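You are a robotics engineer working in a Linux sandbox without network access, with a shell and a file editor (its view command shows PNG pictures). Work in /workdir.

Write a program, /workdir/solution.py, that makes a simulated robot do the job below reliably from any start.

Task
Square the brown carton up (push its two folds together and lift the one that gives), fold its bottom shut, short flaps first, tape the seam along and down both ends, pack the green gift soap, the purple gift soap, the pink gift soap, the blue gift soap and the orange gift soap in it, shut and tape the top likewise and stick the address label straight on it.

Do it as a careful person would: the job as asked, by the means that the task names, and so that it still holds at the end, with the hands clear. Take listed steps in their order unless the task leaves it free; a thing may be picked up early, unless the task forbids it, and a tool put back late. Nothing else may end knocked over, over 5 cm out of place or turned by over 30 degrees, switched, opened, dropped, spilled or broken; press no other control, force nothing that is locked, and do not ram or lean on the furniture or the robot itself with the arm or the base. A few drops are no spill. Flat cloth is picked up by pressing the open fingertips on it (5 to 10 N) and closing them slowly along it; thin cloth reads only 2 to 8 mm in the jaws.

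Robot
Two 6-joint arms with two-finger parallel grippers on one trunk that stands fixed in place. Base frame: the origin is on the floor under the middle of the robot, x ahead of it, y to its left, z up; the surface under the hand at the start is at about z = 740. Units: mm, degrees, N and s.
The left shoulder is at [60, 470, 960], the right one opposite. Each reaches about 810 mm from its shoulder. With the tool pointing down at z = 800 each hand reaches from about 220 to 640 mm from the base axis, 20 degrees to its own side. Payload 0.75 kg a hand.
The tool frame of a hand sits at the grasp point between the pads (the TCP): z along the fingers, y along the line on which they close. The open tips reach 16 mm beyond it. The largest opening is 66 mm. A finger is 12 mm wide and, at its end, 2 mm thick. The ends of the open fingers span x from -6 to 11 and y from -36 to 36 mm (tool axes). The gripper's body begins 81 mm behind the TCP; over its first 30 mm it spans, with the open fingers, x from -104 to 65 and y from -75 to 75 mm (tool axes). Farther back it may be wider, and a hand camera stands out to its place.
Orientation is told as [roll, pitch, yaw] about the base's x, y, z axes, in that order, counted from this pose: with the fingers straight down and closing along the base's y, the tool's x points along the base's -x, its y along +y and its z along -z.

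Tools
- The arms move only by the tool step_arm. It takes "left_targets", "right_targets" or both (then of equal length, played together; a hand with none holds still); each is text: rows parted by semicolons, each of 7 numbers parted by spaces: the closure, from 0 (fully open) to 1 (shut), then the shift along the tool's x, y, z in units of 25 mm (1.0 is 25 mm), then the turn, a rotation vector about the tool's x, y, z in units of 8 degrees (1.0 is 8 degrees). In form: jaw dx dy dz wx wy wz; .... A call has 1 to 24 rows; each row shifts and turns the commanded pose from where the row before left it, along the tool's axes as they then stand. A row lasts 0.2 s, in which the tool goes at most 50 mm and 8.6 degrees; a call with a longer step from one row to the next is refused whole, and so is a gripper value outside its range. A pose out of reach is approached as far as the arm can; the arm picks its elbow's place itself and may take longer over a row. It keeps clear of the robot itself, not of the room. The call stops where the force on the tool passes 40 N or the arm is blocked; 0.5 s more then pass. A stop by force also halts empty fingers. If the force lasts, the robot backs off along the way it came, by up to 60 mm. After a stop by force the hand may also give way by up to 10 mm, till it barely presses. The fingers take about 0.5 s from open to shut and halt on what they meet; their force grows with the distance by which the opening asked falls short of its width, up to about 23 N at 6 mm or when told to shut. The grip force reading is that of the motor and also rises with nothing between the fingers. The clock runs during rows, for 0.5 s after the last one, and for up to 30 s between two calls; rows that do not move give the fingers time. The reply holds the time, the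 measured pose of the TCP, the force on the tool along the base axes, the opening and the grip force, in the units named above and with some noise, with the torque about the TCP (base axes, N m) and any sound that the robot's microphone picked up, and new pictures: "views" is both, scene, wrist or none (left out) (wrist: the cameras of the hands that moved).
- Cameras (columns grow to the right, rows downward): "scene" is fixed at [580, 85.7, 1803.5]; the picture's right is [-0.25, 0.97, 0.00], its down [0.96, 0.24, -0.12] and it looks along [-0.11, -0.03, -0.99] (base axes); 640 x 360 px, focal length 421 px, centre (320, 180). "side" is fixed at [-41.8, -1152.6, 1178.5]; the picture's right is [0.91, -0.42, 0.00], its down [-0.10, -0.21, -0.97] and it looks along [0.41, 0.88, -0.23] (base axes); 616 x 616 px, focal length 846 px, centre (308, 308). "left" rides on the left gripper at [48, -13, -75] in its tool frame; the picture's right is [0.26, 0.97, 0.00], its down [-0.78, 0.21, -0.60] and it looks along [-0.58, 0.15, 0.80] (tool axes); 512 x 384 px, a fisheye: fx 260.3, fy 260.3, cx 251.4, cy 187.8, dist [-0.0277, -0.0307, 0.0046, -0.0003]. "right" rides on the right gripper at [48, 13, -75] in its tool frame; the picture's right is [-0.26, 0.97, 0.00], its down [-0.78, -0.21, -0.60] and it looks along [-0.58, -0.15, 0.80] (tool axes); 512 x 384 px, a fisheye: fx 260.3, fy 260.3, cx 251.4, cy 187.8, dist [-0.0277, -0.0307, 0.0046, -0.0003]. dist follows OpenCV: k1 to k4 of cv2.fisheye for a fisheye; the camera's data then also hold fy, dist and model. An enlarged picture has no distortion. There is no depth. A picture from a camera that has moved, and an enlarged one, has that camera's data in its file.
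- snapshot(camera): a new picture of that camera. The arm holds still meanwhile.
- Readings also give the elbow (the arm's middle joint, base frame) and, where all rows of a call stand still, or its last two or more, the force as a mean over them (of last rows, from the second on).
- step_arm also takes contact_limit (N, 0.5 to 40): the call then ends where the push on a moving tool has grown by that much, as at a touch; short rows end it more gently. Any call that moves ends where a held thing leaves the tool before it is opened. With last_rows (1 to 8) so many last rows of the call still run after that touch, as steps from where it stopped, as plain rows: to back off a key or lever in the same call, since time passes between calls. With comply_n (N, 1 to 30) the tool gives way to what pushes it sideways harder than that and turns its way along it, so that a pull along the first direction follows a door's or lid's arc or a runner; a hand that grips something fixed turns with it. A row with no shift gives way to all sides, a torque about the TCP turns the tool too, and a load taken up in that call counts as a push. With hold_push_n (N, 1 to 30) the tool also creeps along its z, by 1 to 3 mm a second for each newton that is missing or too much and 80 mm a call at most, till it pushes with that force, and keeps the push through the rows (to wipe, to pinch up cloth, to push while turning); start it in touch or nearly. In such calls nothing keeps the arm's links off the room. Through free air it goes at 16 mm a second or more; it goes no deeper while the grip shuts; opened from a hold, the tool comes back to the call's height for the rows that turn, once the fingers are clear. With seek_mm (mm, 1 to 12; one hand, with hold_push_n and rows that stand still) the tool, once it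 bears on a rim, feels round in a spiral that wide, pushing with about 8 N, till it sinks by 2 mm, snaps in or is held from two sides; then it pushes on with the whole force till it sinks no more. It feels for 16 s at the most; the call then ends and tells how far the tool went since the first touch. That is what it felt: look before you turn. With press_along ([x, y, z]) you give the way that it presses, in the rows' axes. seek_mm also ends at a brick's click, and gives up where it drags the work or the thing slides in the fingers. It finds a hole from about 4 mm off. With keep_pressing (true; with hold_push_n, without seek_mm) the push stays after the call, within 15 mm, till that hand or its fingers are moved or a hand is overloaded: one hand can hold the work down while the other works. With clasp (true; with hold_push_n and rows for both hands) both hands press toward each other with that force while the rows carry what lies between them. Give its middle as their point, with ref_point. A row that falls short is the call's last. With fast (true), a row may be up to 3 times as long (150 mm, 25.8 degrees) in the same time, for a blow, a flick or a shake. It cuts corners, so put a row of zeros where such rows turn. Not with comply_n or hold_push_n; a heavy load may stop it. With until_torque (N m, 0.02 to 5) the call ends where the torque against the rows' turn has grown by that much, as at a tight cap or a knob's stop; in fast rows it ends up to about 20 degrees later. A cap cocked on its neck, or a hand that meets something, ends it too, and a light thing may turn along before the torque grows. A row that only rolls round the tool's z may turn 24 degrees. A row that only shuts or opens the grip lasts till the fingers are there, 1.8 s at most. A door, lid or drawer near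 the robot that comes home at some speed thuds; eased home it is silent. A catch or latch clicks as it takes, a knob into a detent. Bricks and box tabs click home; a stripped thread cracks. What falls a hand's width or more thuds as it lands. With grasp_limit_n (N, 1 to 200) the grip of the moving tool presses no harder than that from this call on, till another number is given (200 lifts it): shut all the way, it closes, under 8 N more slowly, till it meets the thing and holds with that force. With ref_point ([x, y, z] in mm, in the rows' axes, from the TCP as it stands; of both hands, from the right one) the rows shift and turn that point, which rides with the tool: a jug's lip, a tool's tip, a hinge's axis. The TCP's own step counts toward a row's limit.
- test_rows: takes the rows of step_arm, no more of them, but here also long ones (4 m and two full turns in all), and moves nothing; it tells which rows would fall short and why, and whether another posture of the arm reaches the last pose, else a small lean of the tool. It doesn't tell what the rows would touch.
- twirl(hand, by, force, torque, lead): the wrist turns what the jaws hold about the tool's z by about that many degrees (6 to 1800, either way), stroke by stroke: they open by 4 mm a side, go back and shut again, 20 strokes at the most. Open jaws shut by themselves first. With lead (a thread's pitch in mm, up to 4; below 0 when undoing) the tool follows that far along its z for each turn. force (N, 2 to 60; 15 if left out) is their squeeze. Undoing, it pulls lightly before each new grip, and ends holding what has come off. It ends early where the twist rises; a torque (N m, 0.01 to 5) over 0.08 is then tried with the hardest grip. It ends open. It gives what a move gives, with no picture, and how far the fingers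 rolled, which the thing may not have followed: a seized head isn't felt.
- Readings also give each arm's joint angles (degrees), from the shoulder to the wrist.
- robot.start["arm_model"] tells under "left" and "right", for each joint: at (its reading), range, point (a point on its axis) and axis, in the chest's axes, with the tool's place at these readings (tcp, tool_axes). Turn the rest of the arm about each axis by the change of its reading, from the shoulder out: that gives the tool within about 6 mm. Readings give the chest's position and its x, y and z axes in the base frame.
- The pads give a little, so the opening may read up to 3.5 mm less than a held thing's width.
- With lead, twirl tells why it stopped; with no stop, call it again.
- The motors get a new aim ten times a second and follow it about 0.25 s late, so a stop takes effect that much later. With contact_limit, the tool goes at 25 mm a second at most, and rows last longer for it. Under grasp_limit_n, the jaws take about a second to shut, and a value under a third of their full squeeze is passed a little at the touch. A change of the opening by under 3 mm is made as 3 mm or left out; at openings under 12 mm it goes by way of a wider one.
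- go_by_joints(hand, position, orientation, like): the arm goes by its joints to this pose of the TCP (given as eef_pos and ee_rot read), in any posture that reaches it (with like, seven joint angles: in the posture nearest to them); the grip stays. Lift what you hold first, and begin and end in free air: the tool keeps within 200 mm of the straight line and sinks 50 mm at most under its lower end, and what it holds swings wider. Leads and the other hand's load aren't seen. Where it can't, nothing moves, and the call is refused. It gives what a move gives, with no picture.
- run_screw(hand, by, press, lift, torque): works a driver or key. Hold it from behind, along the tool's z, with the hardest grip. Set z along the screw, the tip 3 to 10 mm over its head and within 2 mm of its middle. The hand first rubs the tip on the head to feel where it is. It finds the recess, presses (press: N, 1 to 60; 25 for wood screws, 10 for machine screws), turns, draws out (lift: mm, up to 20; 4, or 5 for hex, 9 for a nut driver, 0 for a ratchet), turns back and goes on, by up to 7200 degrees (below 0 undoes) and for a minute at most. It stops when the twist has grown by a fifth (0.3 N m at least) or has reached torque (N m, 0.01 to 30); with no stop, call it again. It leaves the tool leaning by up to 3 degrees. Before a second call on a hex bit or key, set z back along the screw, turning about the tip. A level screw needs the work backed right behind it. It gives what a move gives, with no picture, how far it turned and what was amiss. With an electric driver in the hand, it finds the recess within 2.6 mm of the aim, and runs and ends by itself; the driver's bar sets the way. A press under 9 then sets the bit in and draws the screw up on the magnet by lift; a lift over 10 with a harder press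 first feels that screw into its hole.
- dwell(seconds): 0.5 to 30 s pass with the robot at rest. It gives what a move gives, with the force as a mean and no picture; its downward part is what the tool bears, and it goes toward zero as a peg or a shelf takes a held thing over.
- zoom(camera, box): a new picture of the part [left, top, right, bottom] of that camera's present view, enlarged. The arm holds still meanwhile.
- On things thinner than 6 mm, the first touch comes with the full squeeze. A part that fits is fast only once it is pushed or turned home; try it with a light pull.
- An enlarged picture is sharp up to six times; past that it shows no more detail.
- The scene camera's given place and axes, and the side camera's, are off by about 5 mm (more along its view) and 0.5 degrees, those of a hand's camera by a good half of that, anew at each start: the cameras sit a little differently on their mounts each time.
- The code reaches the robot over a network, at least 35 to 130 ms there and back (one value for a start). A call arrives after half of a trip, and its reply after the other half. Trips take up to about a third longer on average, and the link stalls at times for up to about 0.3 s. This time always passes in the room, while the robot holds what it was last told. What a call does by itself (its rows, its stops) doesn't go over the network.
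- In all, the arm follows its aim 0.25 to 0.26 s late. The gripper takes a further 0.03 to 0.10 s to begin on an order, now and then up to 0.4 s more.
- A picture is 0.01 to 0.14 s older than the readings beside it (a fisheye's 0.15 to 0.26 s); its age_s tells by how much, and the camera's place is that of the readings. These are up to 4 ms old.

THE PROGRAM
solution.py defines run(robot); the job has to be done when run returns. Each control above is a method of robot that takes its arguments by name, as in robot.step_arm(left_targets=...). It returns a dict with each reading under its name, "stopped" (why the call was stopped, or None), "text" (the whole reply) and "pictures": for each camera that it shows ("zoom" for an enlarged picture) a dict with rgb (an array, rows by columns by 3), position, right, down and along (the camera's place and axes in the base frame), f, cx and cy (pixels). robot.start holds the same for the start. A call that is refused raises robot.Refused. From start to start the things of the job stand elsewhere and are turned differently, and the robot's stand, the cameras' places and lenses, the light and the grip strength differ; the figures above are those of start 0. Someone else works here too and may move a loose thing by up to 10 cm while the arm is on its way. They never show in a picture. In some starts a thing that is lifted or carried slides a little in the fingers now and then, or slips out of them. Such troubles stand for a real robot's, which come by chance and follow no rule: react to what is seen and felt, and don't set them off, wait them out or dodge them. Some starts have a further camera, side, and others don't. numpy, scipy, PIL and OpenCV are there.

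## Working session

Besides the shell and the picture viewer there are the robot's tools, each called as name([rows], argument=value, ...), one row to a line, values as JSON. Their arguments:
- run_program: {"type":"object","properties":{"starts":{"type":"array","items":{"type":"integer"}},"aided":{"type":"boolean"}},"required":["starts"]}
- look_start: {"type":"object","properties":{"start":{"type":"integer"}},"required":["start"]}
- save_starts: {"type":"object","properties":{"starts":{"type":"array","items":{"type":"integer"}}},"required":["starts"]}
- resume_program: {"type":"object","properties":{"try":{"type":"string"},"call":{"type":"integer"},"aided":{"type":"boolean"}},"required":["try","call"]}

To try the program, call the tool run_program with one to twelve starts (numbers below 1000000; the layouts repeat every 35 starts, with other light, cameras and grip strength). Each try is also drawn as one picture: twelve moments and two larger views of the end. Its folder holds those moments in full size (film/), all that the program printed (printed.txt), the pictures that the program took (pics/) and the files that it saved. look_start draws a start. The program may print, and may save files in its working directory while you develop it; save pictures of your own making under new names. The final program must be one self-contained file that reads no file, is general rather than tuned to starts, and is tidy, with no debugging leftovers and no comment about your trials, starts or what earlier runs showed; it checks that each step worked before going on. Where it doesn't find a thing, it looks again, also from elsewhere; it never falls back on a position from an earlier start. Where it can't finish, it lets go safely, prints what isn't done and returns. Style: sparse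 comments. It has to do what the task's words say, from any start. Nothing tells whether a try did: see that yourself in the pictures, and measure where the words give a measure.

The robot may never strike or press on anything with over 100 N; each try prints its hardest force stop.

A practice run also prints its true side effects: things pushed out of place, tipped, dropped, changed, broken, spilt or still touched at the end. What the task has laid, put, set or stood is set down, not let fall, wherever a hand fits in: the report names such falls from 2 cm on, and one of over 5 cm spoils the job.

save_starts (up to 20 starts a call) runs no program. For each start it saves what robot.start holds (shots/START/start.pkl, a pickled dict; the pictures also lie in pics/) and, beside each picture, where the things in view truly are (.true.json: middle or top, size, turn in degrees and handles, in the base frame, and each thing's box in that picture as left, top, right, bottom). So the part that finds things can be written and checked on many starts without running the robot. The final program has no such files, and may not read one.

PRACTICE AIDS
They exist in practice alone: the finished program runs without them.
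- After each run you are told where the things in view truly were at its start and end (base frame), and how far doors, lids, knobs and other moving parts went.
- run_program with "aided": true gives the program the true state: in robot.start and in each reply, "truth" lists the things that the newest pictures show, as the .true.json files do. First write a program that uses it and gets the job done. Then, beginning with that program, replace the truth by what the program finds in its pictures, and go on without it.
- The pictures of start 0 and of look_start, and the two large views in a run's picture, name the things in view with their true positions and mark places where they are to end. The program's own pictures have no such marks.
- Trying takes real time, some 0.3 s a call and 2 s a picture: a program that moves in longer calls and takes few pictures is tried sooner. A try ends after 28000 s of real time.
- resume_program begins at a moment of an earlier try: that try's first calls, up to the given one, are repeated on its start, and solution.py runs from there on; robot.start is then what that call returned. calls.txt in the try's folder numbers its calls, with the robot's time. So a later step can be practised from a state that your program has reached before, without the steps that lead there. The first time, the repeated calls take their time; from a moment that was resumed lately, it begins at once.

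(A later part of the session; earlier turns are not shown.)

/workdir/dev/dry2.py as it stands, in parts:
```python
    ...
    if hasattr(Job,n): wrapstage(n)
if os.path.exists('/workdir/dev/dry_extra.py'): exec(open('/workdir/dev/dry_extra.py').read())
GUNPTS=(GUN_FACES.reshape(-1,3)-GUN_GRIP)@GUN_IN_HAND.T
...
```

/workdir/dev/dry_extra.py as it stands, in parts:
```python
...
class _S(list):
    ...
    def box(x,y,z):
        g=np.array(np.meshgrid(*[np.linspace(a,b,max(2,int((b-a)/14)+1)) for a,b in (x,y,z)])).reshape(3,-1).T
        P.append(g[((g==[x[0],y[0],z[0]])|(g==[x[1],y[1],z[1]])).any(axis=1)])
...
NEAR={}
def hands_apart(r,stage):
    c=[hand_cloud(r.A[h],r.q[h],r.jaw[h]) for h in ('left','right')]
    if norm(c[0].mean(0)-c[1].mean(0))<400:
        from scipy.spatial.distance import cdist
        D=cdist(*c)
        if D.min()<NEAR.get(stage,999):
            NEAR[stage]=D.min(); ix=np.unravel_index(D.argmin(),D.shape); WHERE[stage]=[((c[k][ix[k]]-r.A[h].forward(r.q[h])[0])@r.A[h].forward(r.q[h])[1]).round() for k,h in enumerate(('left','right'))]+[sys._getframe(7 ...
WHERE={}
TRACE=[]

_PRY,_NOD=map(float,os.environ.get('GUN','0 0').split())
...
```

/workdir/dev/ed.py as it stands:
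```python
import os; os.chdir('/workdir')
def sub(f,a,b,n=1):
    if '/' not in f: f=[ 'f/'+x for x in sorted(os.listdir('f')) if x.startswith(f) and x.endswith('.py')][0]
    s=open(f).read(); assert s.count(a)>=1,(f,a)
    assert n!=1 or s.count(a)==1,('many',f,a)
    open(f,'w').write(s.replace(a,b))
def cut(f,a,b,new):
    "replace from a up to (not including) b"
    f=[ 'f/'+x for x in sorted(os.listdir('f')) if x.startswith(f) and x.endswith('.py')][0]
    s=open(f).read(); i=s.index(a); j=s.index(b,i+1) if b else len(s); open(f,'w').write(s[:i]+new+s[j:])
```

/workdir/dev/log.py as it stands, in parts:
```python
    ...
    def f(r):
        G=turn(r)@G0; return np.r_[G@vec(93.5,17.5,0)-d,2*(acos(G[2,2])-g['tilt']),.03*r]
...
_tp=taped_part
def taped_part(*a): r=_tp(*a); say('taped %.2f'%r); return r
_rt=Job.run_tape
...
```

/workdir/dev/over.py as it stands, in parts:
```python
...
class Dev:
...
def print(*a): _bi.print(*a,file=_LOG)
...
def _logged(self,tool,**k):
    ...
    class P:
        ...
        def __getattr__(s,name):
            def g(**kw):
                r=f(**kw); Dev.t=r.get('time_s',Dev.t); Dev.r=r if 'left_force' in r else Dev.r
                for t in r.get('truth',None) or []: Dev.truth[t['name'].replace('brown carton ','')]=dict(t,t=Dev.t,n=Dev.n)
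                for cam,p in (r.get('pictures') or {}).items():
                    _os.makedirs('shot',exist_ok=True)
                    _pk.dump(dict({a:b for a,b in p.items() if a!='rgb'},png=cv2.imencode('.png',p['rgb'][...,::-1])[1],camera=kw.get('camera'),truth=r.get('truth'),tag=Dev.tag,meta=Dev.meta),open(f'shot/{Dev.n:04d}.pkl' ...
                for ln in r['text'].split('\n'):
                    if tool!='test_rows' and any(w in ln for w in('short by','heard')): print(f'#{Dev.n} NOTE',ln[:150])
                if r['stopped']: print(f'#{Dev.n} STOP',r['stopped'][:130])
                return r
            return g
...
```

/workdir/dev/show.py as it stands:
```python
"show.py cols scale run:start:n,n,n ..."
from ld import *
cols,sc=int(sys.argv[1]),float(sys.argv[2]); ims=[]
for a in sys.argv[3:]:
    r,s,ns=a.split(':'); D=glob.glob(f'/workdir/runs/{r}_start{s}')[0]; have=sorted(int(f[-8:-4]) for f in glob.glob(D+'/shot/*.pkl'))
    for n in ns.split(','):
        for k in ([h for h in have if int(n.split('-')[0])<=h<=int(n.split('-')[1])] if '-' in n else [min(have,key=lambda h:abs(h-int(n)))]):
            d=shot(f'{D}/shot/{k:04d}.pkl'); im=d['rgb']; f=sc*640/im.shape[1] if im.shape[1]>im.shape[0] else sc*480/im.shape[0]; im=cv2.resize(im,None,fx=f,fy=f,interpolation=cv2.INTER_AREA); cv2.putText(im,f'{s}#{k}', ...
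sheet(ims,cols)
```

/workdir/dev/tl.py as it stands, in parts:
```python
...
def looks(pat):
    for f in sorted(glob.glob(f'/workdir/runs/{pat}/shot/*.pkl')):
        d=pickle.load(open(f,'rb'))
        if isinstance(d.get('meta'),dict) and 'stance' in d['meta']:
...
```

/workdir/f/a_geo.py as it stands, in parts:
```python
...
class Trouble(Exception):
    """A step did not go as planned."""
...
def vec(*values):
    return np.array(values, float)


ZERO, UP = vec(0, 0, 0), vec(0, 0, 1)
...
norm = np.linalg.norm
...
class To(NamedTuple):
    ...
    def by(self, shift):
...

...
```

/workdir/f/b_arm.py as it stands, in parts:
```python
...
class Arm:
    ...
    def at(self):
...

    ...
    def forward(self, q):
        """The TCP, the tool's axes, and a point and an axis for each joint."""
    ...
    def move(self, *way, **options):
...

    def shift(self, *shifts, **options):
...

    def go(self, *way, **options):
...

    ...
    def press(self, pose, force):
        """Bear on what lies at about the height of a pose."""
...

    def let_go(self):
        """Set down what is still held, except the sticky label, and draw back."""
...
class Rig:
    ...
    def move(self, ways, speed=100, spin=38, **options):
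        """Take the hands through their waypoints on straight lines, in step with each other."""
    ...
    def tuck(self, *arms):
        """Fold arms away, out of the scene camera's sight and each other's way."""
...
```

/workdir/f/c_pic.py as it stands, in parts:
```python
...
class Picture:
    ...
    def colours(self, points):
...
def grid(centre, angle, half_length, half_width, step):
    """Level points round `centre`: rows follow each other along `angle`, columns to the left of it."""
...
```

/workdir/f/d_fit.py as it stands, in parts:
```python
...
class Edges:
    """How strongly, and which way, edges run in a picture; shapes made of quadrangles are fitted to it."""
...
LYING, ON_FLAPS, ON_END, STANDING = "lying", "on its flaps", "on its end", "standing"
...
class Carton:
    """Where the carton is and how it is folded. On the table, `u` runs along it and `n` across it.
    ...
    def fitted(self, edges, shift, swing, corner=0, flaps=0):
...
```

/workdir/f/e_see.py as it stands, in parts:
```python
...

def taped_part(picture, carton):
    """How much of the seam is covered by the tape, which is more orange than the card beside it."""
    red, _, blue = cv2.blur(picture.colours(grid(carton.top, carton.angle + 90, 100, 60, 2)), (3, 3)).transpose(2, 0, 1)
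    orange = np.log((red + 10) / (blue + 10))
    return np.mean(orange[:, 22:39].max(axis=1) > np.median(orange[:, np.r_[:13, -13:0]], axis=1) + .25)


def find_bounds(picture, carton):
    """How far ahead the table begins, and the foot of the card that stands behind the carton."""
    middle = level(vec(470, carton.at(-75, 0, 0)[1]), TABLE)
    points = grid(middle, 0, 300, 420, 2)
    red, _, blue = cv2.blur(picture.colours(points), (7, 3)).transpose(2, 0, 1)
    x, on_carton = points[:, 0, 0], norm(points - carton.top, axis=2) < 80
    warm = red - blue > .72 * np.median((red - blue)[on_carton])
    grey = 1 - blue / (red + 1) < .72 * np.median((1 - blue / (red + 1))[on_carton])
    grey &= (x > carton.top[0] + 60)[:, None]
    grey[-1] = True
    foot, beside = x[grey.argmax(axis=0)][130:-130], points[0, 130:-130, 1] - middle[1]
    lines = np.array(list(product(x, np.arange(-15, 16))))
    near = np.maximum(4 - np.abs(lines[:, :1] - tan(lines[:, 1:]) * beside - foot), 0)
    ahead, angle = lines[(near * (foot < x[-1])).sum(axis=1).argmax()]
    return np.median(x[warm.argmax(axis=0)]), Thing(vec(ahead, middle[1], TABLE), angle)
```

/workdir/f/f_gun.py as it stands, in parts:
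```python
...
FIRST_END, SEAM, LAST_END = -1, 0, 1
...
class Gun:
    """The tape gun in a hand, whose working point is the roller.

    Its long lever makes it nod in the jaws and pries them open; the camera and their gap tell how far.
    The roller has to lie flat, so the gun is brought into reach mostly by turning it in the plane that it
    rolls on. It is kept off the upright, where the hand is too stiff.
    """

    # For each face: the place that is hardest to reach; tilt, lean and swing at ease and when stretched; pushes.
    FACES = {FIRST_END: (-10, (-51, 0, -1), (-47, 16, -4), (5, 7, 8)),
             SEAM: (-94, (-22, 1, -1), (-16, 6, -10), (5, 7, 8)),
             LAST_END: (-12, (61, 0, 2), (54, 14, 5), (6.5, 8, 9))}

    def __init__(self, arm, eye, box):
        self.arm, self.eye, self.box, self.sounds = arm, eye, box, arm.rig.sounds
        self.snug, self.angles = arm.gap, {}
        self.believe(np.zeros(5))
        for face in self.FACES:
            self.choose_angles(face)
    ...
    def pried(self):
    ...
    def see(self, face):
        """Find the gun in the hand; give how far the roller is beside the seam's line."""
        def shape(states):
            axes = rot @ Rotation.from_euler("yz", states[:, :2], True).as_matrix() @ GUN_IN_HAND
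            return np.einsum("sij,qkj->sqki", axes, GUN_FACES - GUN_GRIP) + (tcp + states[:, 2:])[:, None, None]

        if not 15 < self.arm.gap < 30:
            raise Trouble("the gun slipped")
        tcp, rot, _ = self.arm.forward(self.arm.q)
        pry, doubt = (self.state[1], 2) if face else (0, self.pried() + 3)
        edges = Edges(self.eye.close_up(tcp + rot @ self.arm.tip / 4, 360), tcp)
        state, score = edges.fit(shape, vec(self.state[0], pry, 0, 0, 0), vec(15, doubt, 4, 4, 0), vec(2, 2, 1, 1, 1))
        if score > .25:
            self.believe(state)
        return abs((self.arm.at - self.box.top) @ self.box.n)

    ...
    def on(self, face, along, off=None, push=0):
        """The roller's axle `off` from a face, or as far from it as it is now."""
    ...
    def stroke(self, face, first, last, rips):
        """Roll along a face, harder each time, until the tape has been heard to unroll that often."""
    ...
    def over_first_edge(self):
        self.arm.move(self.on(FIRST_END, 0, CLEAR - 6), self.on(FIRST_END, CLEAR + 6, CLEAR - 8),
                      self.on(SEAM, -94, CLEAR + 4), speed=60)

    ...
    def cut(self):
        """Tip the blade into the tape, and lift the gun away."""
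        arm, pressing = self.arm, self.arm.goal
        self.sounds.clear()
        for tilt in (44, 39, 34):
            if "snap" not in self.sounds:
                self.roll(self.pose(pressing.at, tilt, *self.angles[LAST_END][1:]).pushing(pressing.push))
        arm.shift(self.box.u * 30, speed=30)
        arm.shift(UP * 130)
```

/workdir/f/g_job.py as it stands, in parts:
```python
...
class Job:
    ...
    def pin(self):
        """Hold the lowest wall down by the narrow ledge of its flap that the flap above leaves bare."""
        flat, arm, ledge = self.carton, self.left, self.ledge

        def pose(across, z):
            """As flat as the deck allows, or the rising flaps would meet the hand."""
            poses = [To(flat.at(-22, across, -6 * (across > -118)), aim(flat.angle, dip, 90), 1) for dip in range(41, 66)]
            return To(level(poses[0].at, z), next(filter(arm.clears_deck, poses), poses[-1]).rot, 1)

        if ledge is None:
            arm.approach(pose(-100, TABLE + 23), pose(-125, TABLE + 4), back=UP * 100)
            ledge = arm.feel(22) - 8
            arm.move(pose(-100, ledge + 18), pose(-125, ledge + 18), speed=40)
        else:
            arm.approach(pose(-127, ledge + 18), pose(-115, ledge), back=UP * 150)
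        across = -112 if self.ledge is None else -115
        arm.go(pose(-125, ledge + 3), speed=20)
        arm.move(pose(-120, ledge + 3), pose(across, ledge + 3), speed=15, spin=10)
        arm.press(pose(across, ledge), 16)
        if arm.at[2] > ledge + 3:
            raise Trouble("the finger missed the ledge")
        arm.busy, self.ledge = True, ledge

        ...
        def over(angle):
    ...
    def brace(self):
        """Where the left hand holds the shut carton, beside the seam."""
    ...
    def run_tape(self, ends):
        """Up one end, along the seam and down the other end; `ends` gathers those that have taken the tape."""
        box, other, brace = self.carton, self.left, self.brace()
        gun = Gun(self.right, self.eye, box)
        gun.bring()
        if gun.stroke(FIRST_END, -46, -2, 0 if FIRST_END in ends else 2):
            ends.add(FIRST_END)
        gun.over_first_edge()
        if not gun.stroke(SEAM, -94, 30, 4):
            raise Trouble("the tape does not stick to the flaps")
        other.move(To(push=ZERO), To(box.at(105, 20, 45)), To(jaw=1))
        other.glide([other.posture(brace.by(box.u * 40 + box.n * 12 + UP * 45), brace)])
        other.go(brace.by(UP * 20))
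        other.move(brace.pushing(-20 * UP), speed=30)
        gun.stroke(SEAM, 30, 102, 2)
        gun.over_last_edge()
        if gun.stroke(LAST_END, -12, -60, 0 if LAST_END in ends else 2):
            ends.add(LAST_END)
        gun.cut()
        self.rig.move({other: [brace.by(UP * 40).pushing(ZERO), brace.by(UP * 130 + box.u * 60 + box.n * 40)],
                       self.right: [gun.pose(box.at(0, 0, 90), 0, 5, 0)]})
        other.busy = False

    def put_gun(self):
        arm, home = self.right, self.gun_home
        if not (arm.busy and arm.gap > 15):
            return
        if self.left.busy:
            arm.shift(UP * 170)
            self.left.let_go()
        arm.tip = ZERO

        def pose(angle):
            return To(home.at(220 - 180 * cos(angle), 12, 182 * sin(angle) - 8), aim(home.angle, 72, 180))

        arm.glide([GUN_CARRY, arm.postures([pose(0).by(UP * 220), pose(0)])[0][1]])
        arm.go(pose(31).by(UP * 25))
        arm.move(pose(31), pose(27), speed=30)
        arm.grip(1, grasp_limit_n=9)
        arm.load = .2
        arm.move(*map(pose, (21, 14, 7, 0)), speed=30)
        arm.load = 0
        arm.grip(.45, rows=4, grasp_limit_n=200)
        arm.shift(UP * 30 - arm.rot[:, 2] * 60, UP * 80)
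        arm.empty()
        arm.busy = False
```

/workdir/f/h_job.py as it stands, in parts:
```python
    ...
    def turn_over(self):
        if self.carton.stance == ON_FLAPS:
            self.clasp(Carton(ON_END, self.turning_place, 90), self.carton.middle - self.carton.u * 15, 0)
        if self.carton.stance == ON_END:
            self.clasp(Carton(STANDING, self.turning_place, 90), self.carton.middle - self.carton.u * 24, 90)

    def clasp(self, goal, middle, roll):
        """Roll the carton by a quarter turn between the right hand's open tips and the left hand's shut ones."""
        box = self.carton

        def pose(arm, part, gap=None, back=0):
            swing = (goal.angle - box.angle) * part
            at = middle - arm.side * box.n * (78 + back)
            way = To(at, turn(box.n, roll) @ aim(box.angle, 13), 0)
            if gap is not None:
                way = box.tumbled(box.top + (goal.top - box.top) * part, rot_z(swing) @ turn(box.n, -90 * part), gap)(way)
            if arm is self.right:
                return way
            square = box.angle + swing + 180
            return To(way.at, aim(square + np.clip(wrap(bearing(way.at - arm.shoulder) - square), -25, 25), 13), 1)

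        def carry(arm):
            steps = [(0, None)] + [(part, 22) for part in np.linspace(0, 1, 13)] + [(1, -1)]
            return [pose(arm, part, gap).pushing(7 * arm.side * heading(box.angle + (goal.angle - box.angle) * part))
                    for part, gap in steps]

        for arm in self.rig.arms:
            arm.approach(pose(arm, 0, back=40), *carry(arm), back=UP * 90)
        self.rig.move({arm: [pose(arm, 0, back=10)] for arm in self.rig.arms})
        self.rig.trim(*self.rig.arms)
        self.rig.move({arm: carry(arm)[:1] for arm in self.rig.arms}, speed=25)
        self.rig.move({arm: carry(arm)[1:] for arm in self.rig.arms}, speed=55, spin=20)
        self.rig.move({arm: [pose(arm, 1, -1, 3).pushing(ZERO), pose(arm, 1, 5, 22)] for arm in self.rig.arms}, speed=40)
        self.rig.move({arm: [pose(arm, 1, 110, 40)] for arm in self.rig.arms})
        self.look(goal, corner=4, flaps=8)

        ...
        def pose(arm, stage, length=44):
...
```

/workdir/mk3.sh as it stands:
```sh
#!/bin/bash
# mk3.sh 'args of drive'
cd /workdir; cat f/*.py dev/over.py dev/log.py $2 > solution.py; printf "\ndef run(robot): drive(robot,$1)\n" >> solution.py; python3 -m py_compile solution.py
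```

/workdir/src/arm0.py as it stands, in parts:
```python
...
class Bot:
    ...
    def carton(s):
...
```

```bash
cd /workdir/dev && cat tl.py | head -12; cat > t_tp.py <<'EOF'
from tl import *
for pat in sys.argv[1:]:
  for d,p,e,fr in looks(pat):
    if e.flaps.min()<80: continue
    c,s=e.fitted(Edges(p,e.middle),20,10)
    red,_,blue=cv2.blur(p.colours(grid(c.top,c.angle+90,100,60,2)),(3,3)).transpose(2,0,1); o=np.log((red+10)/(blue+10))
    ref=np.median(o[:,np.r_[:13,-13:0]],axis=1); y=np.median(o[:,22:39],axis=1)-ref
    print(d['name'],round(taped_part(p,c),2),(100*y[::9]).round().astype(int),(100*y.min()).round())
EOF
python3 t_tp.py '109*' '111*' '113*' '114*' '119*' 2>&1 | sed 's/  */ /g' | head -40
```

```text
"offline test of the carton fits on saved look pictures"
from ld import *
import os,time
G=code('a_geo.py','b_arm.py','c_pic.py','d_fit.py','e_see.py'); globals().update(G)
def truth(d): return {t['name'].replace('brown carton ',''):t for t in d['truth'] or []}
def tmid(T):
    for a,b in (('brown carton','back wall'),('left wall','right wall')):
        if a in T and b in T: return (vec(*T[a]['centre'])+T[b]['centre'])/2
def looks(pat):
    for f in sorted(glob.glob(f'/workdir/runs/{pat}/shot/*.pkl')):
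        d=pickle.load(open(f,'rb'))
        if isinstance(d.get('meta'),dict) and 'stance' in d['meta']:
109:20:289 0.55 [61 62 60 61 1 -1 0 -1 -1 63 62 67] -1.0
111:42:258 0.0 [10 -1 -1 0 -1 -1 0 0 0 0 1 0] -1.0
111:42:324 0.02 [27 0 -1 0 -1 -1 -1 0 -1 0 0 0] -1.0
111:42:329 0.0 [17 -1 -1 0 -1 -1 0 0 0 0 0 0] -1.0
111:42:398 0.02 [45 0 -1 -1 -1 0 -1 0 0 0 0 0] -2.0
111:42:466 0.02 [40 0 -1 -1 -1 0 -1 0 0 0 0 0] -1.0
111:42:471 0.02 [40 -1 -1 -1 -1 -1 -1 -1 0 0 0 0] -2.0
111:42:540 0.02 [40 0 -1 -1 -1 -1 -1 0 0 0 0 1] -1.0
111:42:611 0.02 [37 0 -1 -1 -1 0 -1 0 0 0 1 0] -2.0
111:42:616 0.02 [37 0 -1 -1 -1 -1 -1 0 -1 0 0 0] -1.0
111:42:687 1.0 [59 58 56 54 53 51 50 50 50 50 50 51] 49.0
111:42:756 1.0 [58 58 56 54 52 52 50 51 51 50 50 51] 49.0
111:42:086 0.06 [ 0 -4 1 2 -33 -13 -5 -9 3 3 6 5] -49.0
111:42:157 0.02 [32 -1 -1 -1 -1 0 0 -1 0 -1 -1 0] -1.0
111:42:162 0.02 [31 -1 0 0 -1 -1 0 0 0 -1 0 0] -1.0
111:42:232 0.02 [34 -1 -1 0 -1 -1 0 -1 0 -1 -1 0] -1.0
111:42:301 0.02 [35 -1 -1 0 0 -1 0 -1 -1 0 -1 0] -1.0
111:42:306 0.02 [40 -1 -1 -1 -1 -1 0 -1 0 -1 0 0] -1.0
111:42:376 0.02 [41 -1 -1 -1 0 -1 0 -1 -1 0 0 0] -1.0
111:42:448 0.02 [39 -1 -1 0 0 0 0 -1 0 -1 -1 1] -1.0
111:42:453 0.02 [42 -1 0 0 0 0 0 -1 -1 0 -1 0] -1.0
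111:42:524 0.02 [46 -1 -1 0 0 0 0 -1 -1 -1 -1 0] -1.0
111:42:594 0.02 [44 -1 -1 0 0 0 0 -1 -1 -1 -1 0] -1.0
111:55:275 1.0 [60 58 57 56 56 56 55 55 55 57 57 59] 54.0
111:55:343 1.0 [60 59 57 56 55 55 55 55 56 56 57 58] 55.0
111:55:680 0.74 [60 59 60 58 -1 -1 -1 59 59 60 60 63] -1.0
111:55:748 1.0 [61 59 60 59 59 59 58 59 59 60 60 63] 57.0
111:55:784 1.0 [60 59 59 58 59 59 58 58 59 60 61 60] 57.0
111:55:795 1.0 [60 59 60 59 59 60 59 58 59 59 61 61] 57.0
111:59:266 1.0 [68 70 70 71 72 73 73 75 76 76 77 79] 68.0
111:59:336 1.0 [70 71 70 71 72 72 74 73 76 76 76 80] 69.0
111:59:410 1.0 [69 69 71 72 72 73 74 74 75 76 76 77] 69.0
111:59:478 1.0 [69 70 71 72 72 74 72 74 76 76 76 77] 69.0
111:61:284 0.65 [39 0 0 -1 0 62 61 60 61 61 62 63] -1.0
111:61:354 0.64 [36 0 0 0 0 62 61 60 60 61 62 63] -1.0
111:61:359 0.65 [40 -1 0 -1 -1 61 62 60 60 61 61 63] -1.0
111:61:429 0.83 [63 63 58 -1 0 61 61 61 60 61 61 64] -1.0
111:61:498 0.83 [64 62 58 -1 0 62 61 61 62 61 62 64] -1.0
111:61:868 0.47 [61 58 59 58 57 -1 -1 -1 -1 0 0 61] -2.0
111:61:938 0.74 [61 60 59 58 59 -1 -1 -1 60 60 62 63] -2.0
```

```bash
cd /workdir/dev && python3 t_tp.py '119*' 2>&1 | sed 's/  */ /g' | head -40; python3 show.py 1 1.6 119:67:331
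```

```text
119:42:328 1.0 [63 60 58 57 55 53 52 50 50 50 49 50] 49.0
119:61:307 1.0 [64 63 63 61 61 62 62 61 61 61 61 63] 60.0
119:67:330 0.89 [19 21 25 29 33 37 41 45 49 53 55 59] 19.0
119:67:443 1.0 [21 23 27 31 34 39 41 45 48 52 56 60] 21.0
```

View /workdir/v/a.png

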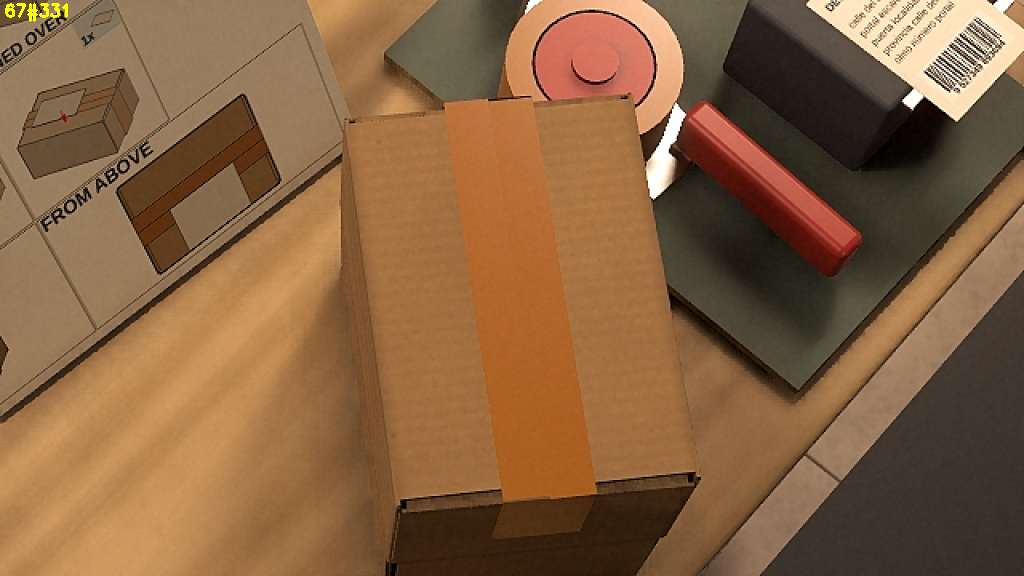

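```bash
cd /workdir && cat > /tmp/e2.py <<'EOF'
import sys; sys.path.insert(0,'/workdir/dev')
from ed import *
cut('e','def taped_part','def find_bounds','''def taped_part(picture, carton):
    """How much of the seam is covered by the tape, which is more orange or shinier than the card beside it."""
    tones = np.log(picture.colours(grid(carton.top, carton.angle + 90, 100, 60, 2)) + 10)
    contrast = np.median(tones[:, 21:40], axis=1) - np.median(tones[:, np.r_[:13, -13:0]], axis=1)
    return np.mean(norm(contrast, axis=1) > .11)


''')
cut('g','        across = -112 if self.ledge is None','        arm.busy, self.ledge = True','''        arm.go(pose(-125, ledge + 3), speed=20)
        arm.move(pose(-120, ledge + 3), pose(-116, ledge + 3), pose(-113, ledge - 1.5), speed=15, spin=10)
        arm.press(pose(-113, ledge - 1), 16)
        if not -2.4 < arm.at[2] - ledge < 3:
            raise Trouble("the finger missed the ledge")
''')
sub('f','SEAM: (-94,','SEAM: (-99,'); sub('f','self.on(SEAM, -94,','self.on(SEAM, -99,'); sub('g','gun.stroke(SEAM, -94,','gun.stroke(SEAM, -99,')
sub('f','else (0, self.pried() + 3)','else (self.pried() / 3, self.pried() / 3 + 2)')
sub('f','''        """Tip the blade into the tape, and lift the gun away."""''','''        """Tip the blade into the tape, and take the gun off the wall."""''')
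sub('f','''        arm.shift(UP * 130)
''','')
cut('g','        self.rig.move({other: [brace.by(UP * 40)','    def put_gun','''        other.shift(UP * 40, UP * 60)
        other.busy = False
        self.rig.tuck(other)
        self.right.shift(UP * 130)
        self.right.move(gun.pose(box.at(0, 0, 90), 0, 5, 0))

''')
sub('g','''            arm.shift(UP * 170)
            self.left.let_go()
''','''            self.left.let_go()
            self.rig.tuck(self.left)
            arm.shift(UP * 170)
''')
sub('h','self.clasp(Carton(ON_END, self.turning_place, 90)','self.clasp(Carton(ON_END, self.turning_place + vec(0, 30, 0), 90)')
sub('h','pose(arm, 0, back=40)','pose(arm, 0, back=30)')
sub('dev/dry_extra.py','''    if norm(c[0].mean(0)''','''    from scipy.spatial.distance import cdist
    for k,(h,o) in enumerate((('left','right'),('right','left'))):
        P=r.A[o].forward(r.q[o])[2][0]; L=np.vstack([np.linspace(P[1],P[2],12),np.linspace(P[2],P[3],12)]); C=c[k]
        if stage=='run_tape' and h=='right': p,R,_=r.A[h].forward(r.q[h]); C=np.vstack([C,p+GUNPTS@R.T])
        key='L'+h[0]+stage; d=cdist(C,L).min()-45
        if d<NEAR.get(key,999): NEAR[key]=d; WHERE[key]=[f'{f.name}:{f.lineno}' for f in traceback.extract_stack()[-12:-4] if f.name not in ('g','move','play','call')]
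    if norm(c[0].mean(0)''')
EOF
python3 /tmp/e2.py && ./mk3.sh "" && cd dev && GUN="5 3" python3 dry2.py -w 33 19 7 27 | cut -c1-250 | grep -v "^('[a-z]"
```

```text
33 t986  | | near lift_fold24 fold_short_17 run_tape30 splay18 hold_short_23 fold_top25 lay_label6 
19 t987  | | near lift_fold24 fold_short_19 run_tape29 splay12 hold_short_23 fold_top25 lay_label6 
7 t983  | | near lift_fold25 fold_short_21 run_tape29 splay11 hold_short_23 fold_top25 lay_label9 
27 t1030 lift_fold.l:deck-1 run_tape.r:card-21 lay_label.r:deck-23 | | near lift_fold17 fold_short_25 run_tape29 splay10 hold_short_23 fold_top25 lay_label10 Traceback (most recent call last):
  File "/workdir/dev/dry2.py", line 55, in <module>
    print(i,f't{r.t:.0f}',('\n  ' if V else ' ').join(bad),'|',*[f'{k[0][:9]}.{k[1]}{v:.0f}' for k,v in LEAN.items() if v>4],'| near',*[f'{k[:11]}{v:.0f}' for k,v in NEAR.items() if v<30],msg); '-w' in sys.argv and print(*[(k,v) for k,v in WHERE.items() if NEAR[k]<30],sep='\n'); LEAN.clear(); NEAR.clear()
                                                                                                                                                                                                                                                                 ~~~~^^^
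KeyError: 'take_gun'
```

```bash
cd /workdir/dev && sed -i 's/LEAN.clear(); NEAR.clear()/os.environ.get("K") and print({k:round(v) for k,v in NEAR.items() if k[0]=="L" and v<110}); LEAN.clear(); NEAR.clear(); WHERE.clear()/' dry2.py && cat >> dry_extra.py <<'EOF'
if os.environ.get('OLD'):
    _cut=Gun.cut
    def cut_(s): _cut(s); s.arm.shift(UP*80); s.arm.shift(-UP*80)
    Gun.cut=cut_
EOF
K=1 GUN="5 0" python3 dry2.py 33 | tail -1; OLD=1 K=1 GUN="5 0" python3 dry2.py 33 | tail -1; cd ..; ./mk3.sh ""
```

```text
33 t985  | | near lift_fold24 fold_short_17 splay18 hold_short_23 fold_top25 lay_label6 
33 t991  | | near lift_fold24 fold_short_17 splay18 hold_short_23 fold_top25 lay_label6 Traceback (most recent call last):
  File "/workdir/dev/dry2.py", line 55, in <module>
    print(i,f't{r.t:.0f}',('\n  ' if V else ' ').join(bad),'|',*[f'{k[0][:9]}.{k[1]}{v:.0f}' for k,v in LEAN.items() if v>4],'| near',*[f'{k[:11]}{v:.0f}' for k,v in NEAR.items() if v<30],msg); '-w' in sys.argv and print(*[(k,v) for k,v in WHERE.items() if NEAR[k]<30],sep='\n'); os.environ.get("K") and print({k:round(v) for k,v in NEAR.items() if k[0]=="L" and v<110}); LEAN.clear(); NEAR.clear(); WHERE.clear()
                                                                                                                                                                                                                                                                                                                                                             ~^^^
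IndexError: string index out of range
Traceback (most recent call last):
  File "/workdir/dev/dry2.py", line 55, in <module>
    print(i,f't{r.t:.0f}',('\n  ' if V else ' ').join(bad),'|',*[f'{k[0][:9]}.{k[1]}{v:.0f}' for k,v in LEAN.items() if v>4],'| near',*[f'{k[:11]}{v:.0f}' for k,v in NEAR.items() if v<30],msg); '-w' in sys.argv and print(*[(k,v) for k,v in WHERE.items() if NEAR[k]<30],sep='\n'); os.environ.get("K") and print({k:round(v) for k,v in NEAR.items() if k[0]=="L" and v<110}); LEAN.clear(); NEAR.clear(); WHERE.clear()
                                                                                                                                                                                                                                                                                                                                                             ~^^^
IndexError: string index out of range
```

```bash
cd /workdir/dev && sed -i 's/if k\[0\]=="L" and/if k[:1]=="L" and/' dry2.py; K=1 GUN="5 0" python3 dry2.py 33 2>&1| tail -1 | cut -c1-300; OLD=1 K=1 GUN="5 0" python3 dry2.py 33 2>&1| tail -1 | cut -c1-300
```

```text
{'Lllift_fold': 105, 'Lrlift_fold': 68, 'Llfold_short_flaps': 87, 'Lrfold_short_flaps': 101, 'Llsplay': 98, 'Lrsplay': 63, 'Llhold_short_flaps': 40, 'Lrhold_short_flaps': 109, 'Llfold_top': 80, 'Lrlay_label': 86}
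{'Lllift_fold': 105, 'Lrlift_fold': 68, 'Llfold_short_flaps': 87, 'Lrfold_short_flaps': 101, 'Llsplay': 98, 'Lrsplay': 63, 'Llhold_short_flaps': 40, 'Lrhold_short_flaps': 109, 'Llfold_top': 80, 'Lrlay_label': 86}
```

```bash
cd /workdir/dev && ls ../runs/119_start68 | head -20; sed -n 319,324p ../runs/119_start68/calls.txt | cut -c1-300; S=run_tape OLD=1 GUN="5 0" python3 dry2.py -q 33 2>&1 | grep "run_tape r" | sed -n '1,60p' | awk 'NR<4 || NR>22' | sed 's/  */ /g' | head -30
```

```text
calls.txt
ck0.pkl
ck1.pkl
ck2.pkl
ck3.pkl
ck4.pkl
ck5.pkl
film
film.png
log.txt
pics
printed.txt
shot
solution.py
319 566.8 s step_arm
320 568.7 s step_arm
321 570.0 s step_arm
322 572.6 s step_arm
323 574.7 s step_arm
324 575.7 s go_by_joints
run_tape r [ 23. 25. 57. 37. 55. -26.] 1069
run_tape r [ 11. 49. 57. 78. 68. -55.] 395
run_tape r [ 11. 49. 57. 78. 68. -55.] 395
run_tape r [53. 16. 76. 13. 40. 6.] 395
run_tape r [53. 16. 72. 12. 44. 8.] 395
run_tape r [ 97. 43. 57. -78. 72. 43.] 395
run_tape r [ 97. 43. 57. -78. 72. 43.] 395
run_tape r [ 97. 43. 57. -78. 72. 43.] 395
run_tape r [ 96. 43. 57. -77. 73. 42.] 395
run_tape r [ 96. 43. 57. -77. 73. 42.] 395
run_tape r [ 97. 43. 57. -77. 73. 38.] 395
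run_tape r [ 97. 43. 57. -77. 73. 38.] 395
run_tape r [ 97. 43. 57. -77. 73. 38.] 395
run_tape r [ 97. 45. 57. -78. 73. 40.] 395
run_tape r [ 97. 48. 57. -78. 73. 42.] 395
run_tape r [ 94. 38. 68. -74. 64. 46.] 395
run_tape r [ 92. 34. 72. -71. 59. 48.] 395
run_tape r [ 89. 30. 76. -69. 54. 49.] 395
run_tape r [ 92. 33. 70. -67. 58. 47.] 395
run_tape r [ 92. 31. 58. -60. 64. 33.] 395
run_tape r [ 92. 33. 70. -67. 58. 47.] 395
run_tape r [ 92. 27. 57. -59. 64. 29.] 395
run_tape r [ 50. 17. 57. 4. 55. -10.] 395
run_tape r [ 21. 33. 57. 42. 56. -34.] 1069
run_tape r [ 11. 57. 57. 80. 67. -63.] 395
run_tape r [ 11. 57. 57. 80. 67. -63.] 395
run_tape r [ 11. 57. 57. 80. 67. -63.] 395
run_tape r [ 12. 57. 57. 80. 68. -62.] 395
run_tape r [ 12. 57. 57. 80. 68. -62.] 395
run_tape r [ 11. 57. 57. 80. 68. -57.] 395
```

```bash
cd /workdir && python3 - <<'EOF'
import sys; sys.path.insert(0,'/workdir/dev')
from ed import *
sub('dev/over.py',"                if r['stopped']: print(f'#{Dev.n} STOP',r['stopped'][:130])\n","""                if r['stopped']: print(f'#{Dev.n} STOP',r['stopped'][:80])
                for h in ('left','right'):
                    if tool=='step_arm' and h+'_targets' in kw and (r['stopped'] or norm(r[h+'_force'])>27): print(f'#{Dev.n} FORCE',h[0],round(norm(r[h+'_force'])),np.round(r[h+'_force']),np.delete(r[h+'_joint angles'],2).round(),[f'{f.name}' for f in _tb.extract_stack()[-12:-3] if f.name not in ('g','move','play','call','told','attempt','drive','run','<lambda>','_logged')][-3:])
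""")
EOF
./mk3.sh ""
```

```text
(no output)
```

run_program(starts=[42,67,68,61,41], aided=true)

```text
start 42: the program ran to its end; ended at 1653 s after 941 calls; force stops 0; side effects: none; picture: runs/120_start42/film.png
truly, at the start (base frame, mm): brown carton middle [411.0, 112.0, 742.0], turned -91.0 degrees; green gift soap middle [371.0, 313.0, 764.0], turned -2.0 degrees; brown carton inside top [371.0, 113.0, 818.0], turned -91.0 degrees; purple gift soap middle [481.0, 304.0, 764.0], turned -9.0 degrees; pink gift soap middle [378.0, 398.0, 764.0], turned -7.0 degrees; blue gift soap middle [488.0, 388.0, 764.0], turned 0.0 degrees; orange gift soap middle [441.0, 478.0, 764.0], turned -3.0 degrees; address label middle [374.0, -345.0, 824.0], turned -90.0 degrees; brown carton back bottom flap middle [324.0, -36.0, 751.0], turned to 0.0 degrees (shut 90.0, open 0.0); brown carton front bottom flap middle [327.0, 114.0, 742.0], turned to 0.0 degrees (shut 90.0, open 0.0); brown carton right bottom flap middle [327.0, -72.0, 744.0], turned to -0.0 degrees (shut 90.0, open 0.0); brown carton left bottom flap middle [332.0, 149.0, 748.0], turned to 0.0 degrees (shut 90.0, open 0.0); brown carton back wall middle [408.0, -38.0, 751.0], turned to 178.0 degrees (shut 90.0, open 0.0); soap board middle [433.0, 393.0, 744.0], turned -5.0 degrees; brown carton left wall middle [412.0, 147.0, 748.0], turned to 2.0 degrees (shut 90.0, open 0.0); brown carton back top flap middle [492.0, -40.0, 751.0], turned to 0.0 degrees (shut 90.0, open 0.0)
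truly, at the end (base frame, mm): brown carton middle [354.0, -64.0, 787.0], turned 149.0 degrees; green gift soap middle [436.0, -46.0, 762.0], turned 59.0 degrees; brown carton inside top [394.0, 2.0, 748.0], turned 149.0 degrees; purple gift soap middle [328.0, 19.0, 762.0], turned 59.0 degrees; pink gift soap middle [380.0, -17.0, 758.0], turned -121.0 degrees; blue gift soap middle [425.0, -43.0, 792.0], turned -124.0 degrees; orange gift soap middle [339.0, 12.0, 792.0], turned -121.0 degrees; address label middle [366.0, -21.0, 835.0], turned -122.0 degrees
truly, parts that move: brown carton back bottom flap turns from 90 (shut) to 0 (open) degrees: 0 at the start, -2 to 90.4 on the way, 90 at the end; brown carton front bottom flap turns from 90 (shut) to 0 (open) degrees: 0 at the start, -6.2 to 90.4 on the way, 90 at the end; brown carton right bottom flap turns from 90 (shut) to 0 (open) degrees: -0 at the start, -0.1 to 144.7 on the way, 89.7 at the end; brown carton left bottom flap turns from 90 (shut) to 0 (open) degrees: 0 at the start, 0 to 155.4 on the way, 89.7 at the end; brown carton back wall turns from 90 (shut) to 0 (open) degrees: 178 at the start, 45 to 178 on the way, 91.7 at the end; brown carton left wall turns from 90 (shut) to 0 (open) degrees: 2 at the start, 2 to 135 on the way, 88.3 at the end; brown carton back top flap turns from 90 (shut) to 0 (open) degrees: 0 at the start, -58.2 to 90.3 on the way, 90.2 at the end; brown carton left top flap turns from 90 (shut) to 0 (open) degrees: 0 at the start, 0 to 105.7 on the way, 89.9 at the end

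start 67: the program ran to its end; ended at 1232 s after 643 calls; force stops 4, the hardest at 40 N; side effects: none; picture: runs/120_start67/film.png
truly, at the start (base frame, mm): brown carton middle [394.0, 62.0, 742.0], turned -86.0 degrees; green gift soap middle [302.0, 261.0, 764.0], turned -6.0 degrees; brown carton inside top [354.0, 59.0, 818.0], turned -86.0 degrees; purple gift soap middle [410.0, 245.0, 764.0], turned -13.0 degrees; pink gift soap middle [314.0, 345.0, 764.0], turned -11.0 degrees; blue gift soap middle [423.0, 329.0, 764.0], turned -4.0 degrees; orange gift soap middle [382.0, 421.0, 764.0], turned -7.0 degrees; address label middle [319.0, -400.0, 824.0], turned -91.0 degrees; brown carton front bottom flap middle [310.0, 56.0, 742.0], turned to 0.0 degrees (shut 90.0, open 0.0); brown carton left bottom flap middle [311.0, 91.0, 748.0], turned to 0.0 degrees (shut 90.0, open 0.0); brown carton back bottom flap middle [322.0, -94.0, 751.0], turned to 0.0 degrees (shut 90.0, open 0.0); brown carton left wall middle [391.0, 97.0, 748.0], turned to 2.0 degrees (shut 90.0, open 0.0); brown carton back wall middle [405.0, -87.0, 751.0], turned to 178.0 degrees (shut 90.0, open 0.0); brown carton left top flap middle [471.0, 103.0, 748.0], turned to 0.0 degrees (shut 90.0, open 0.0); brown carton front top flap middle [477.0, 69.0, 742.0], turned to 0.0 degrees (shut 90.0, open 0.0); brown carton back top flap middle [489.0, -81.0, 751.0], turned to -0.0 degrees (shut 90.0, open 0.0)
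truly, at the end (base frame, mm): brown carton middle [366.0, -110.0, 787.0], turned 121.0 degrees; green gift soap middle [449.0, -139.0, 762.0], turned -148.0 degrees; brown carton inside top [432.0, -71.0, 748.0], turned 121.0 degrees; purple gift soap middle [377.0, -29.0, 762.0], turned -145.0 degrees; pink gift soap middle [411.0, -85.0, 758.0], turned -147.0 degrees; blue gift soap middle [444.0, -127.0, 792.0], turned -146.0 degrees; orange gift soap middle [385.0, -37.0, 792.0], turned -145.0 degrees; address label middle [319.0, -400.0, 824.0], turned -91.0 degrees; brown carton right top flap middle [375.0, 26.0, 867.0], turned to 1.4 degrees (shut 90.0, open 0.0); brown carton left top flap middle [488.0, -165.0, 867.0], turned to 1.5 degrees (shut 90.0, open 0.0); brown carton front top flap middle [351.0, -119.0, 867.0], turned to -27.2 degrees (shut 90.0, open 0.0); brown carton back top flap middle [494.0, -30.0, 871.0], turned to 3.9 degrees (shut 90.0, open 0.0); brown carton right wall middle [375.0, 27.0, 787.0], turned to 88.3 degrees (shut 90.0, open 0.0); brown carton left wall middle [488.0, -166.0, 787.0], turned to 88.3 degrees (shut 90.0, open 0.0); red tape gun middle [414.0, -265.0, 778.0], turned -3.0 degrees; brown carton right bottom flap middle [395.0, -5.0, 745.0], turned to 89.7 degrees (shut 90.0, open 0.0)
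truly, parts that move: brown carton front bottom flap turns from 90 (shut) to 0 (open) degrees: 0 at the start, -6.4 to 90.4 on the way, 90 at the end; brown carton left bottom flap turns from 90 (shut) to 0 (open) degrees: 0 at the start, 0 to 155.4 on the way, 89.7 at the end; brown carton back bottom flap turns from 90 (shut) to 0 (open) degrees: 0 at the start, -1.5 to 90.4 on the way, 90 at the end; brown carton left wall turns from 90 (shut) to 0 (open) degrees: 2 at the start, 2 to 135 on the way, 88.3 at the end; brown carton back wall turns from 90 (shut) to 0 (open) degrees: 178 at the start, 45 to 178 on the way, 91.7 at the end; brown carton left top flap turns from 90 (shut) to 0 (open) degrees: 0 at the start, 0 to 2.5 on the way, 1.5 at the end; brown carton front top flap turns from 90 (shut) to 0 (open) degrees: 0 at the start, -52.4 to 3.2 on the way, -27.2 at the end; brown carton back top flap turns from 90 (shut) to 0 (open) degrees: -0 at the start, -59.7 to 30.7 on the way, 3.9 at the end

start 68: the program ran to its end; ended at 751 s after 389 calls; force stops 1, the hardest at 40 N; side effects: none; picture: runs/120_start68/film.png
truly, at the start (base frame, mm): brown carton middle [475.0, 168.0, 742.0], turned -76.0 degrees; green gift soap middle [423.0, 378.0, 764.0], turned -2.0 degrees; brown carton inside top [436.0, 159.0, 818.0], turned -76.0 degrees; purple gift soap middle [532.0, 369.0, 764.0], turned -9.0 degrees; pink gift soap middle [429.0, 462.0, 764.0], turned -7.0 degrees; blue gift soap middle [539.0, 454.0, 764.0], turned 0.0 degrees; orange gift soap middle [491.0, 543.0, 764.0], turned -3.0 degrees; address label middle [416.0, -311.0, 824.0], turned -90.0 degrees; brown carton back bottom flap middle [430.0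, 2.0, 751.0], turned to 0.0 degrees (shut 90.0, open 0.0); brown carton front bottom flap middle [393.0, 148.0, 742.0], turned to 0.0 degrees (shut 90.0, open 0.0); brown carton back wall middle [511.0, 23.0, 751.0], turned to 178.0 degrees (shut 90.0, open 0.0); brown carton left bottom flap middle [389.0, 183.0, 748.0], turned to 0.0 degrees (shut 90.0, open 0.0); brown carton left wall middle [466.0, 202.0, 748.0], turned to 2.0 degrees (shut 90.0, open 0.0); brown carton back top flap middle [592.0, 43.0, 751.0], turned to 0.0 degrees (shut 90.0, open 0.0); red tape gun middle [504.0, -185.0, 778.0], turned 0.0 degrees; brown carton front top flap middle [556.0, 188.0, 742.0], turned to 0.0 degrees (shut 90.0, open 0.0)
truly, at the end (base frame, mm): brown carton middle [583.0, -92.0, 870.0], turned 10.0 degrees; green gift soap middle [423.0, 378.0, 764.0], turned -2.0 degrees; brown carton inside top [569.0, -14.0, 905.0], turned 10.0 degrees; purple gift soap middle [532.0, 369.0, 764.0], turned -9.0 degrees; pink gift soap middle [429.0, 462.0, 764.0], turned -7.0 degrees; blue gift soap middle [539.0, 454.0, 764.0], turned 0.0 degrees; orange gift soap middle [491.0, 543.0, 764.0], turned -3.0 degrees; address label middle [416.0, -311.0, 824.0], turned -90.0 degrees; brown carton left wall middle [462.0, -36.0, 866.0], turned to 87.7 degrees (shut 90.0, open 0.0); brown carton left bottom flap middle [500.0, -28.0, 908.0], turned to 90.0 degrees (shut 90.0, open 0.0); red tape gun middle [497.0, -175.0, 778.0], turned -1.0 degrees; label feeder middle [442.0, -311.0, 786.0], turned -90.0 degrees; brown carton front bottom flap middle [576.0, -52.0, 913.0], turned to 90.2 degrees (shut 90.0, open 0.0); tape board middle [496.0, -245.0, 744.0], turned -90.0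 degrees; brown carton left top flap middle [463.0, -40.0, 786.0], turned to 0.7 degrees (shut 90.0, open 0.0); brown carton front top flap middle [584.0, -98.0, 787.0], turned to -1.0 degrees (shut 90.0, open 0.0)
truly, parts that move: brown carton back bottom flap turns from 90 (shut) to 0 (open) degrees: 0 at the start, -2.7 to 90.4 on the way, 90.3 at the end; brown carton front bottom flap turns from 90 (shut) to 0 (open) degrees: 0 at the start, -6.9 to 90.3 on the way, 90.2 at the end; brown carton back wall turns from 90 (shut) to 0 (open) degrees: 178 at the start, 45 to 178 on the way, 92.3 at the end; brown carton left bottom flap turns from 90 (shut) to 0 (open) degrees: 0 at the start, 0 to 148.5 on the way, 90 at the end; brown carton left wall turns from 90 (shut) to 0 (open) degrees: 2 at the start, 2 to 135 on the way, 87.7 at the end; brown carton back top flap turns from 90 (shut) to 0 (open) degrees: 0 at the start, 0 to 2 on the way, 1.5 at the end; brown carton front top flap turns from 90 (shut) to 0 (open) degrees: 0 at the start, -1.3 to 6.5 on the way, -1 at the end; brown carton left top flap turns from 90 (shut) to 0 (open) degrees: 0 at the start, 0 to 0.7 on the way, 0.7 at the end

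start 61: the program ran to its end; ended at 1283 s after 737 calls; force stops 0; side effects: none; picture: runs/120_start61/film.png
truly, at the start (base frame, mm): brown carton middle [401.0, 159.0, 742.0], turned -66.0 degrees; green gift soap middle [507.0, 360.0, 764.0], turned 73.0 degrees; brown carton inside top [364.0, 143.0, 818.0], turned -66.0 degrees; purple gift soap middle [545.0, 463.0, 764.0], turned 66.0 degrees; pink gift soap middle [427.0, 389.0, 764.0], turned 68.0 degrees; blue gift soap middle [465.0, 493.0, 764.0], turned 75.0 degrees; orange gift soap middle [366.0, 470.0, 764.0], turned 72.0 degrees; address label middle [365.0, -337.0, 824.0], turned -89.0 degrees; brown carton back bottom flap middle [385.0, -12.0, 751.0], turned to 0.0 degrees (shut 90.0, open 0.0); brown carton right bottom flap middle [403.0, -42.0, 744.0], turned to -0.0 degrees (shut 90.0, open 0.0); brown carton back wall middle [461.0, 22.0, 751.0], turned to 178.0 degrees (shut 90.0, open 0.0); brown carton right wall middle [476.0, -10.0, 744.0], turned to 2.0 degrees (shut 90.0, open 0.0); brown carton front bottom flap middle [324.0, 125.0, 742.0], turned to 0.0 degrees (shut 90.0, open 0.0); brown carton left bottom flap middle [313.0, 159.0, 748.0], turned to 0.0 degrees (shut 90.0, open 0.0); brown carton back top flap middle [538.0, 56.0, 751.0], turned to 0.0 degrees (shut 90.0, open 0.0); brown carton left wall middle [386.0, 191.0, 748.0], turned to 2.0 degrees (shut 90.0, open 0.0)
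truly, at the end (base frame, mm): brown carton middle [355.0, -64.0, 787.0], turned 144.0 degrees; green gift soap middle [434.0, -59.0, 762.0], turned 51.0 degrees; brown carton inside top [400.0, -2.0, 748.0], turned 144.0 degrees; purple gift soap middle [324.0, 24.0, 762.0], turned 57.0 degrees; pink gift soap middle [383.0, -21.0, 758.0], turned 54.0 degrees; blue gift soap middle [427.0, -51.0, 792.0], turned 52.0 degrees; orange gift soap middle [337.0, 15.0, 792.0], turned 55.0 degrees; address label middle [371.0, -23.0, 835.0], turned -125.0 degrees
truly, parts that move: brown carton back bottom flap turns from 90 (shut) to 0 (open) degrees: 0 at the start, -1.6 to 90.4 on the way, 90 at the end; brown carton right bottom flap turns from 90 (shut) to 0 (open) degrees: -0 at the start, -0.1 to 148.5 on the way, 89.7 at the end; brown carton back wall turns from 90 (shut) to 0 (open) degrees: 178 at the start, 45 to 178 on the way, 92.1 at the end; brown carton right wall turns from 90 (shut) to 0 (open) degrees: 2 at the start, 2 to 135 on the way, 87.9 at the end; brown carton front bottom flap turns from 90 (shut) to 0 (open) degrees: 0 at the start, -3 to 90.3 on the way, 90 at the end; brown carton left bottom flap turns from 90 (shut) to 0 (open) degrees: 0 at the start, 0 to 153.3 on the way, 89.7 at the end; brown carton back top flap turns from 90 (shut) to 0 (open) degrees: 0 at the start, -58.7 to 90.3 on the way, 90.2 at the end; brown carton left wall turns from 90 (shut) to 0 (open) degrees: 2 at the start, 2 to 135 on the way, 87.9 at the end

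start 41: the program ran to its end; ended at 1804 s after 1007 calls; force stops 0; side effects: none; picture: runs/120_start41/film.png
truly, at the start (base frame, mm): brown carton middle [459.0, 7.0, 742.0], turned -76.0 degrees; green gift soap middle [695.0, 394.0, 764.0], turned -171.0 degrees; brown carton inside top [420.0, -3.0, 818.0], turned -76.0 degrees; purple gift soap middle [585.0, 383.0, 764.0], turned -178.0 degrees; pink gift soap middle [704.0, 310.0, 764.0], turned -176.0 degrees; blue gift soap middle [594.0, 298.0, 764.0], turned -169.0 degrees; orange gift soap middle [658.0, 219.0, 764.0], turned -172.0 degrees; address label middle [417.0, -476.0, 824.0], turned -91.0 degrees; brown carton left bottom flap middle [373.0, 21.0, 748.0], turned to 0.0 degrees (shut 90.0, open 0.0); brown carton front bottom flap middle [377.0, -14.0, 742.0], turned to 0.0 degrees (shut 90.0, open 0.0); brown carton left wall middle [450.0, 41.0, 748.0], turned to 2.0 degrees (shut 90.0, open 0.0); brown carton back bottom flap middle [414.0, -159.0, 751.0], turned to 0.0 degrees (shut 90.0, open 0.0); brown carton back wall middle [496.0, -138.0, 751.0], turned to 178.0 degrees (shut 90.0, open 0.0); brown carton right bottom flap middle [427.0, -192.0, 744.0], turned to -0.0 degrees (shut 90.0, open 0.0); brown carton left top flap middle [527.0, 61.0, 748.0], turned to 0.0 degrees (shut 90.0, open 0.0); brown carton front top flap middle [540.0, 28.0, 742.0], turned to 0.0 degrees (shut 90.0, open 0.0)
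truly, at the end (base frame, mm): brown carton middle [365.0, -170.0, 787.0], turned 135.0 degrees; green gift soap middle [445.0, -169.0, 762.0], turned 47.0 degrees; brown carton inside top [419.0, -116.0, 748.0], turned 135.0 degrees; purple gift soap middle [357.0, -82.0, 762.0], turned 42.0 degrees; pink gift soap middle [413.0, -121.0, 758.0], turned 50.0 degrees; blue gift soap middle [441.0, -165.0, 792.0], turned 47.0 degrees; orange gift soap middle [371.0, -84.0, 792.0], turned 45.0 degrees; address label middle [392.0, -135.0, 835.0], turned -139.0 degrees
truly, parts that move: brown carton left bottom flap turns from 90 (shut) to 0 (open) degrees: 0 at the start, 0 to 147.1 on the way, 89.7 at the end; brown carton front bottom flap turns from 90 (shut) to 0 (open) degrees: 0 at the start, -5.7 to 90.3 on the way, 90 at the end; brown carton left wall turns from 90 (shut) to 0 (open) degrees: 2 at the start, 2 to 135 on the way, 87.4 at the end; brown carton back bottom flap turns from 90 (shut) to 0 (open) degrees: 0 at the start, -2.7 to 90.4 on the way, 90 at the end; brown carton back wall turns from 90 (shut) to 0 (open) degrees: 178 at the start, 45 to 178 on the way, 92.6 at the end; brown carton right bottom flap turns from 90 (shut) to 0 (open) degrees: -0 at the start, -0 to 152.6 on the way, 89.7 at the end; brown carton left top flap turns from 90 (shut) to 0 (open) degrees: 0 at the start, 0 to 103.6 on the way, 89.9 at the end; brown carton front top flap turns from 90 (shut) to 0 (open) degrees: 0 at the start, -55.7 to 90.3 on the way, 90.2 at the end
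```

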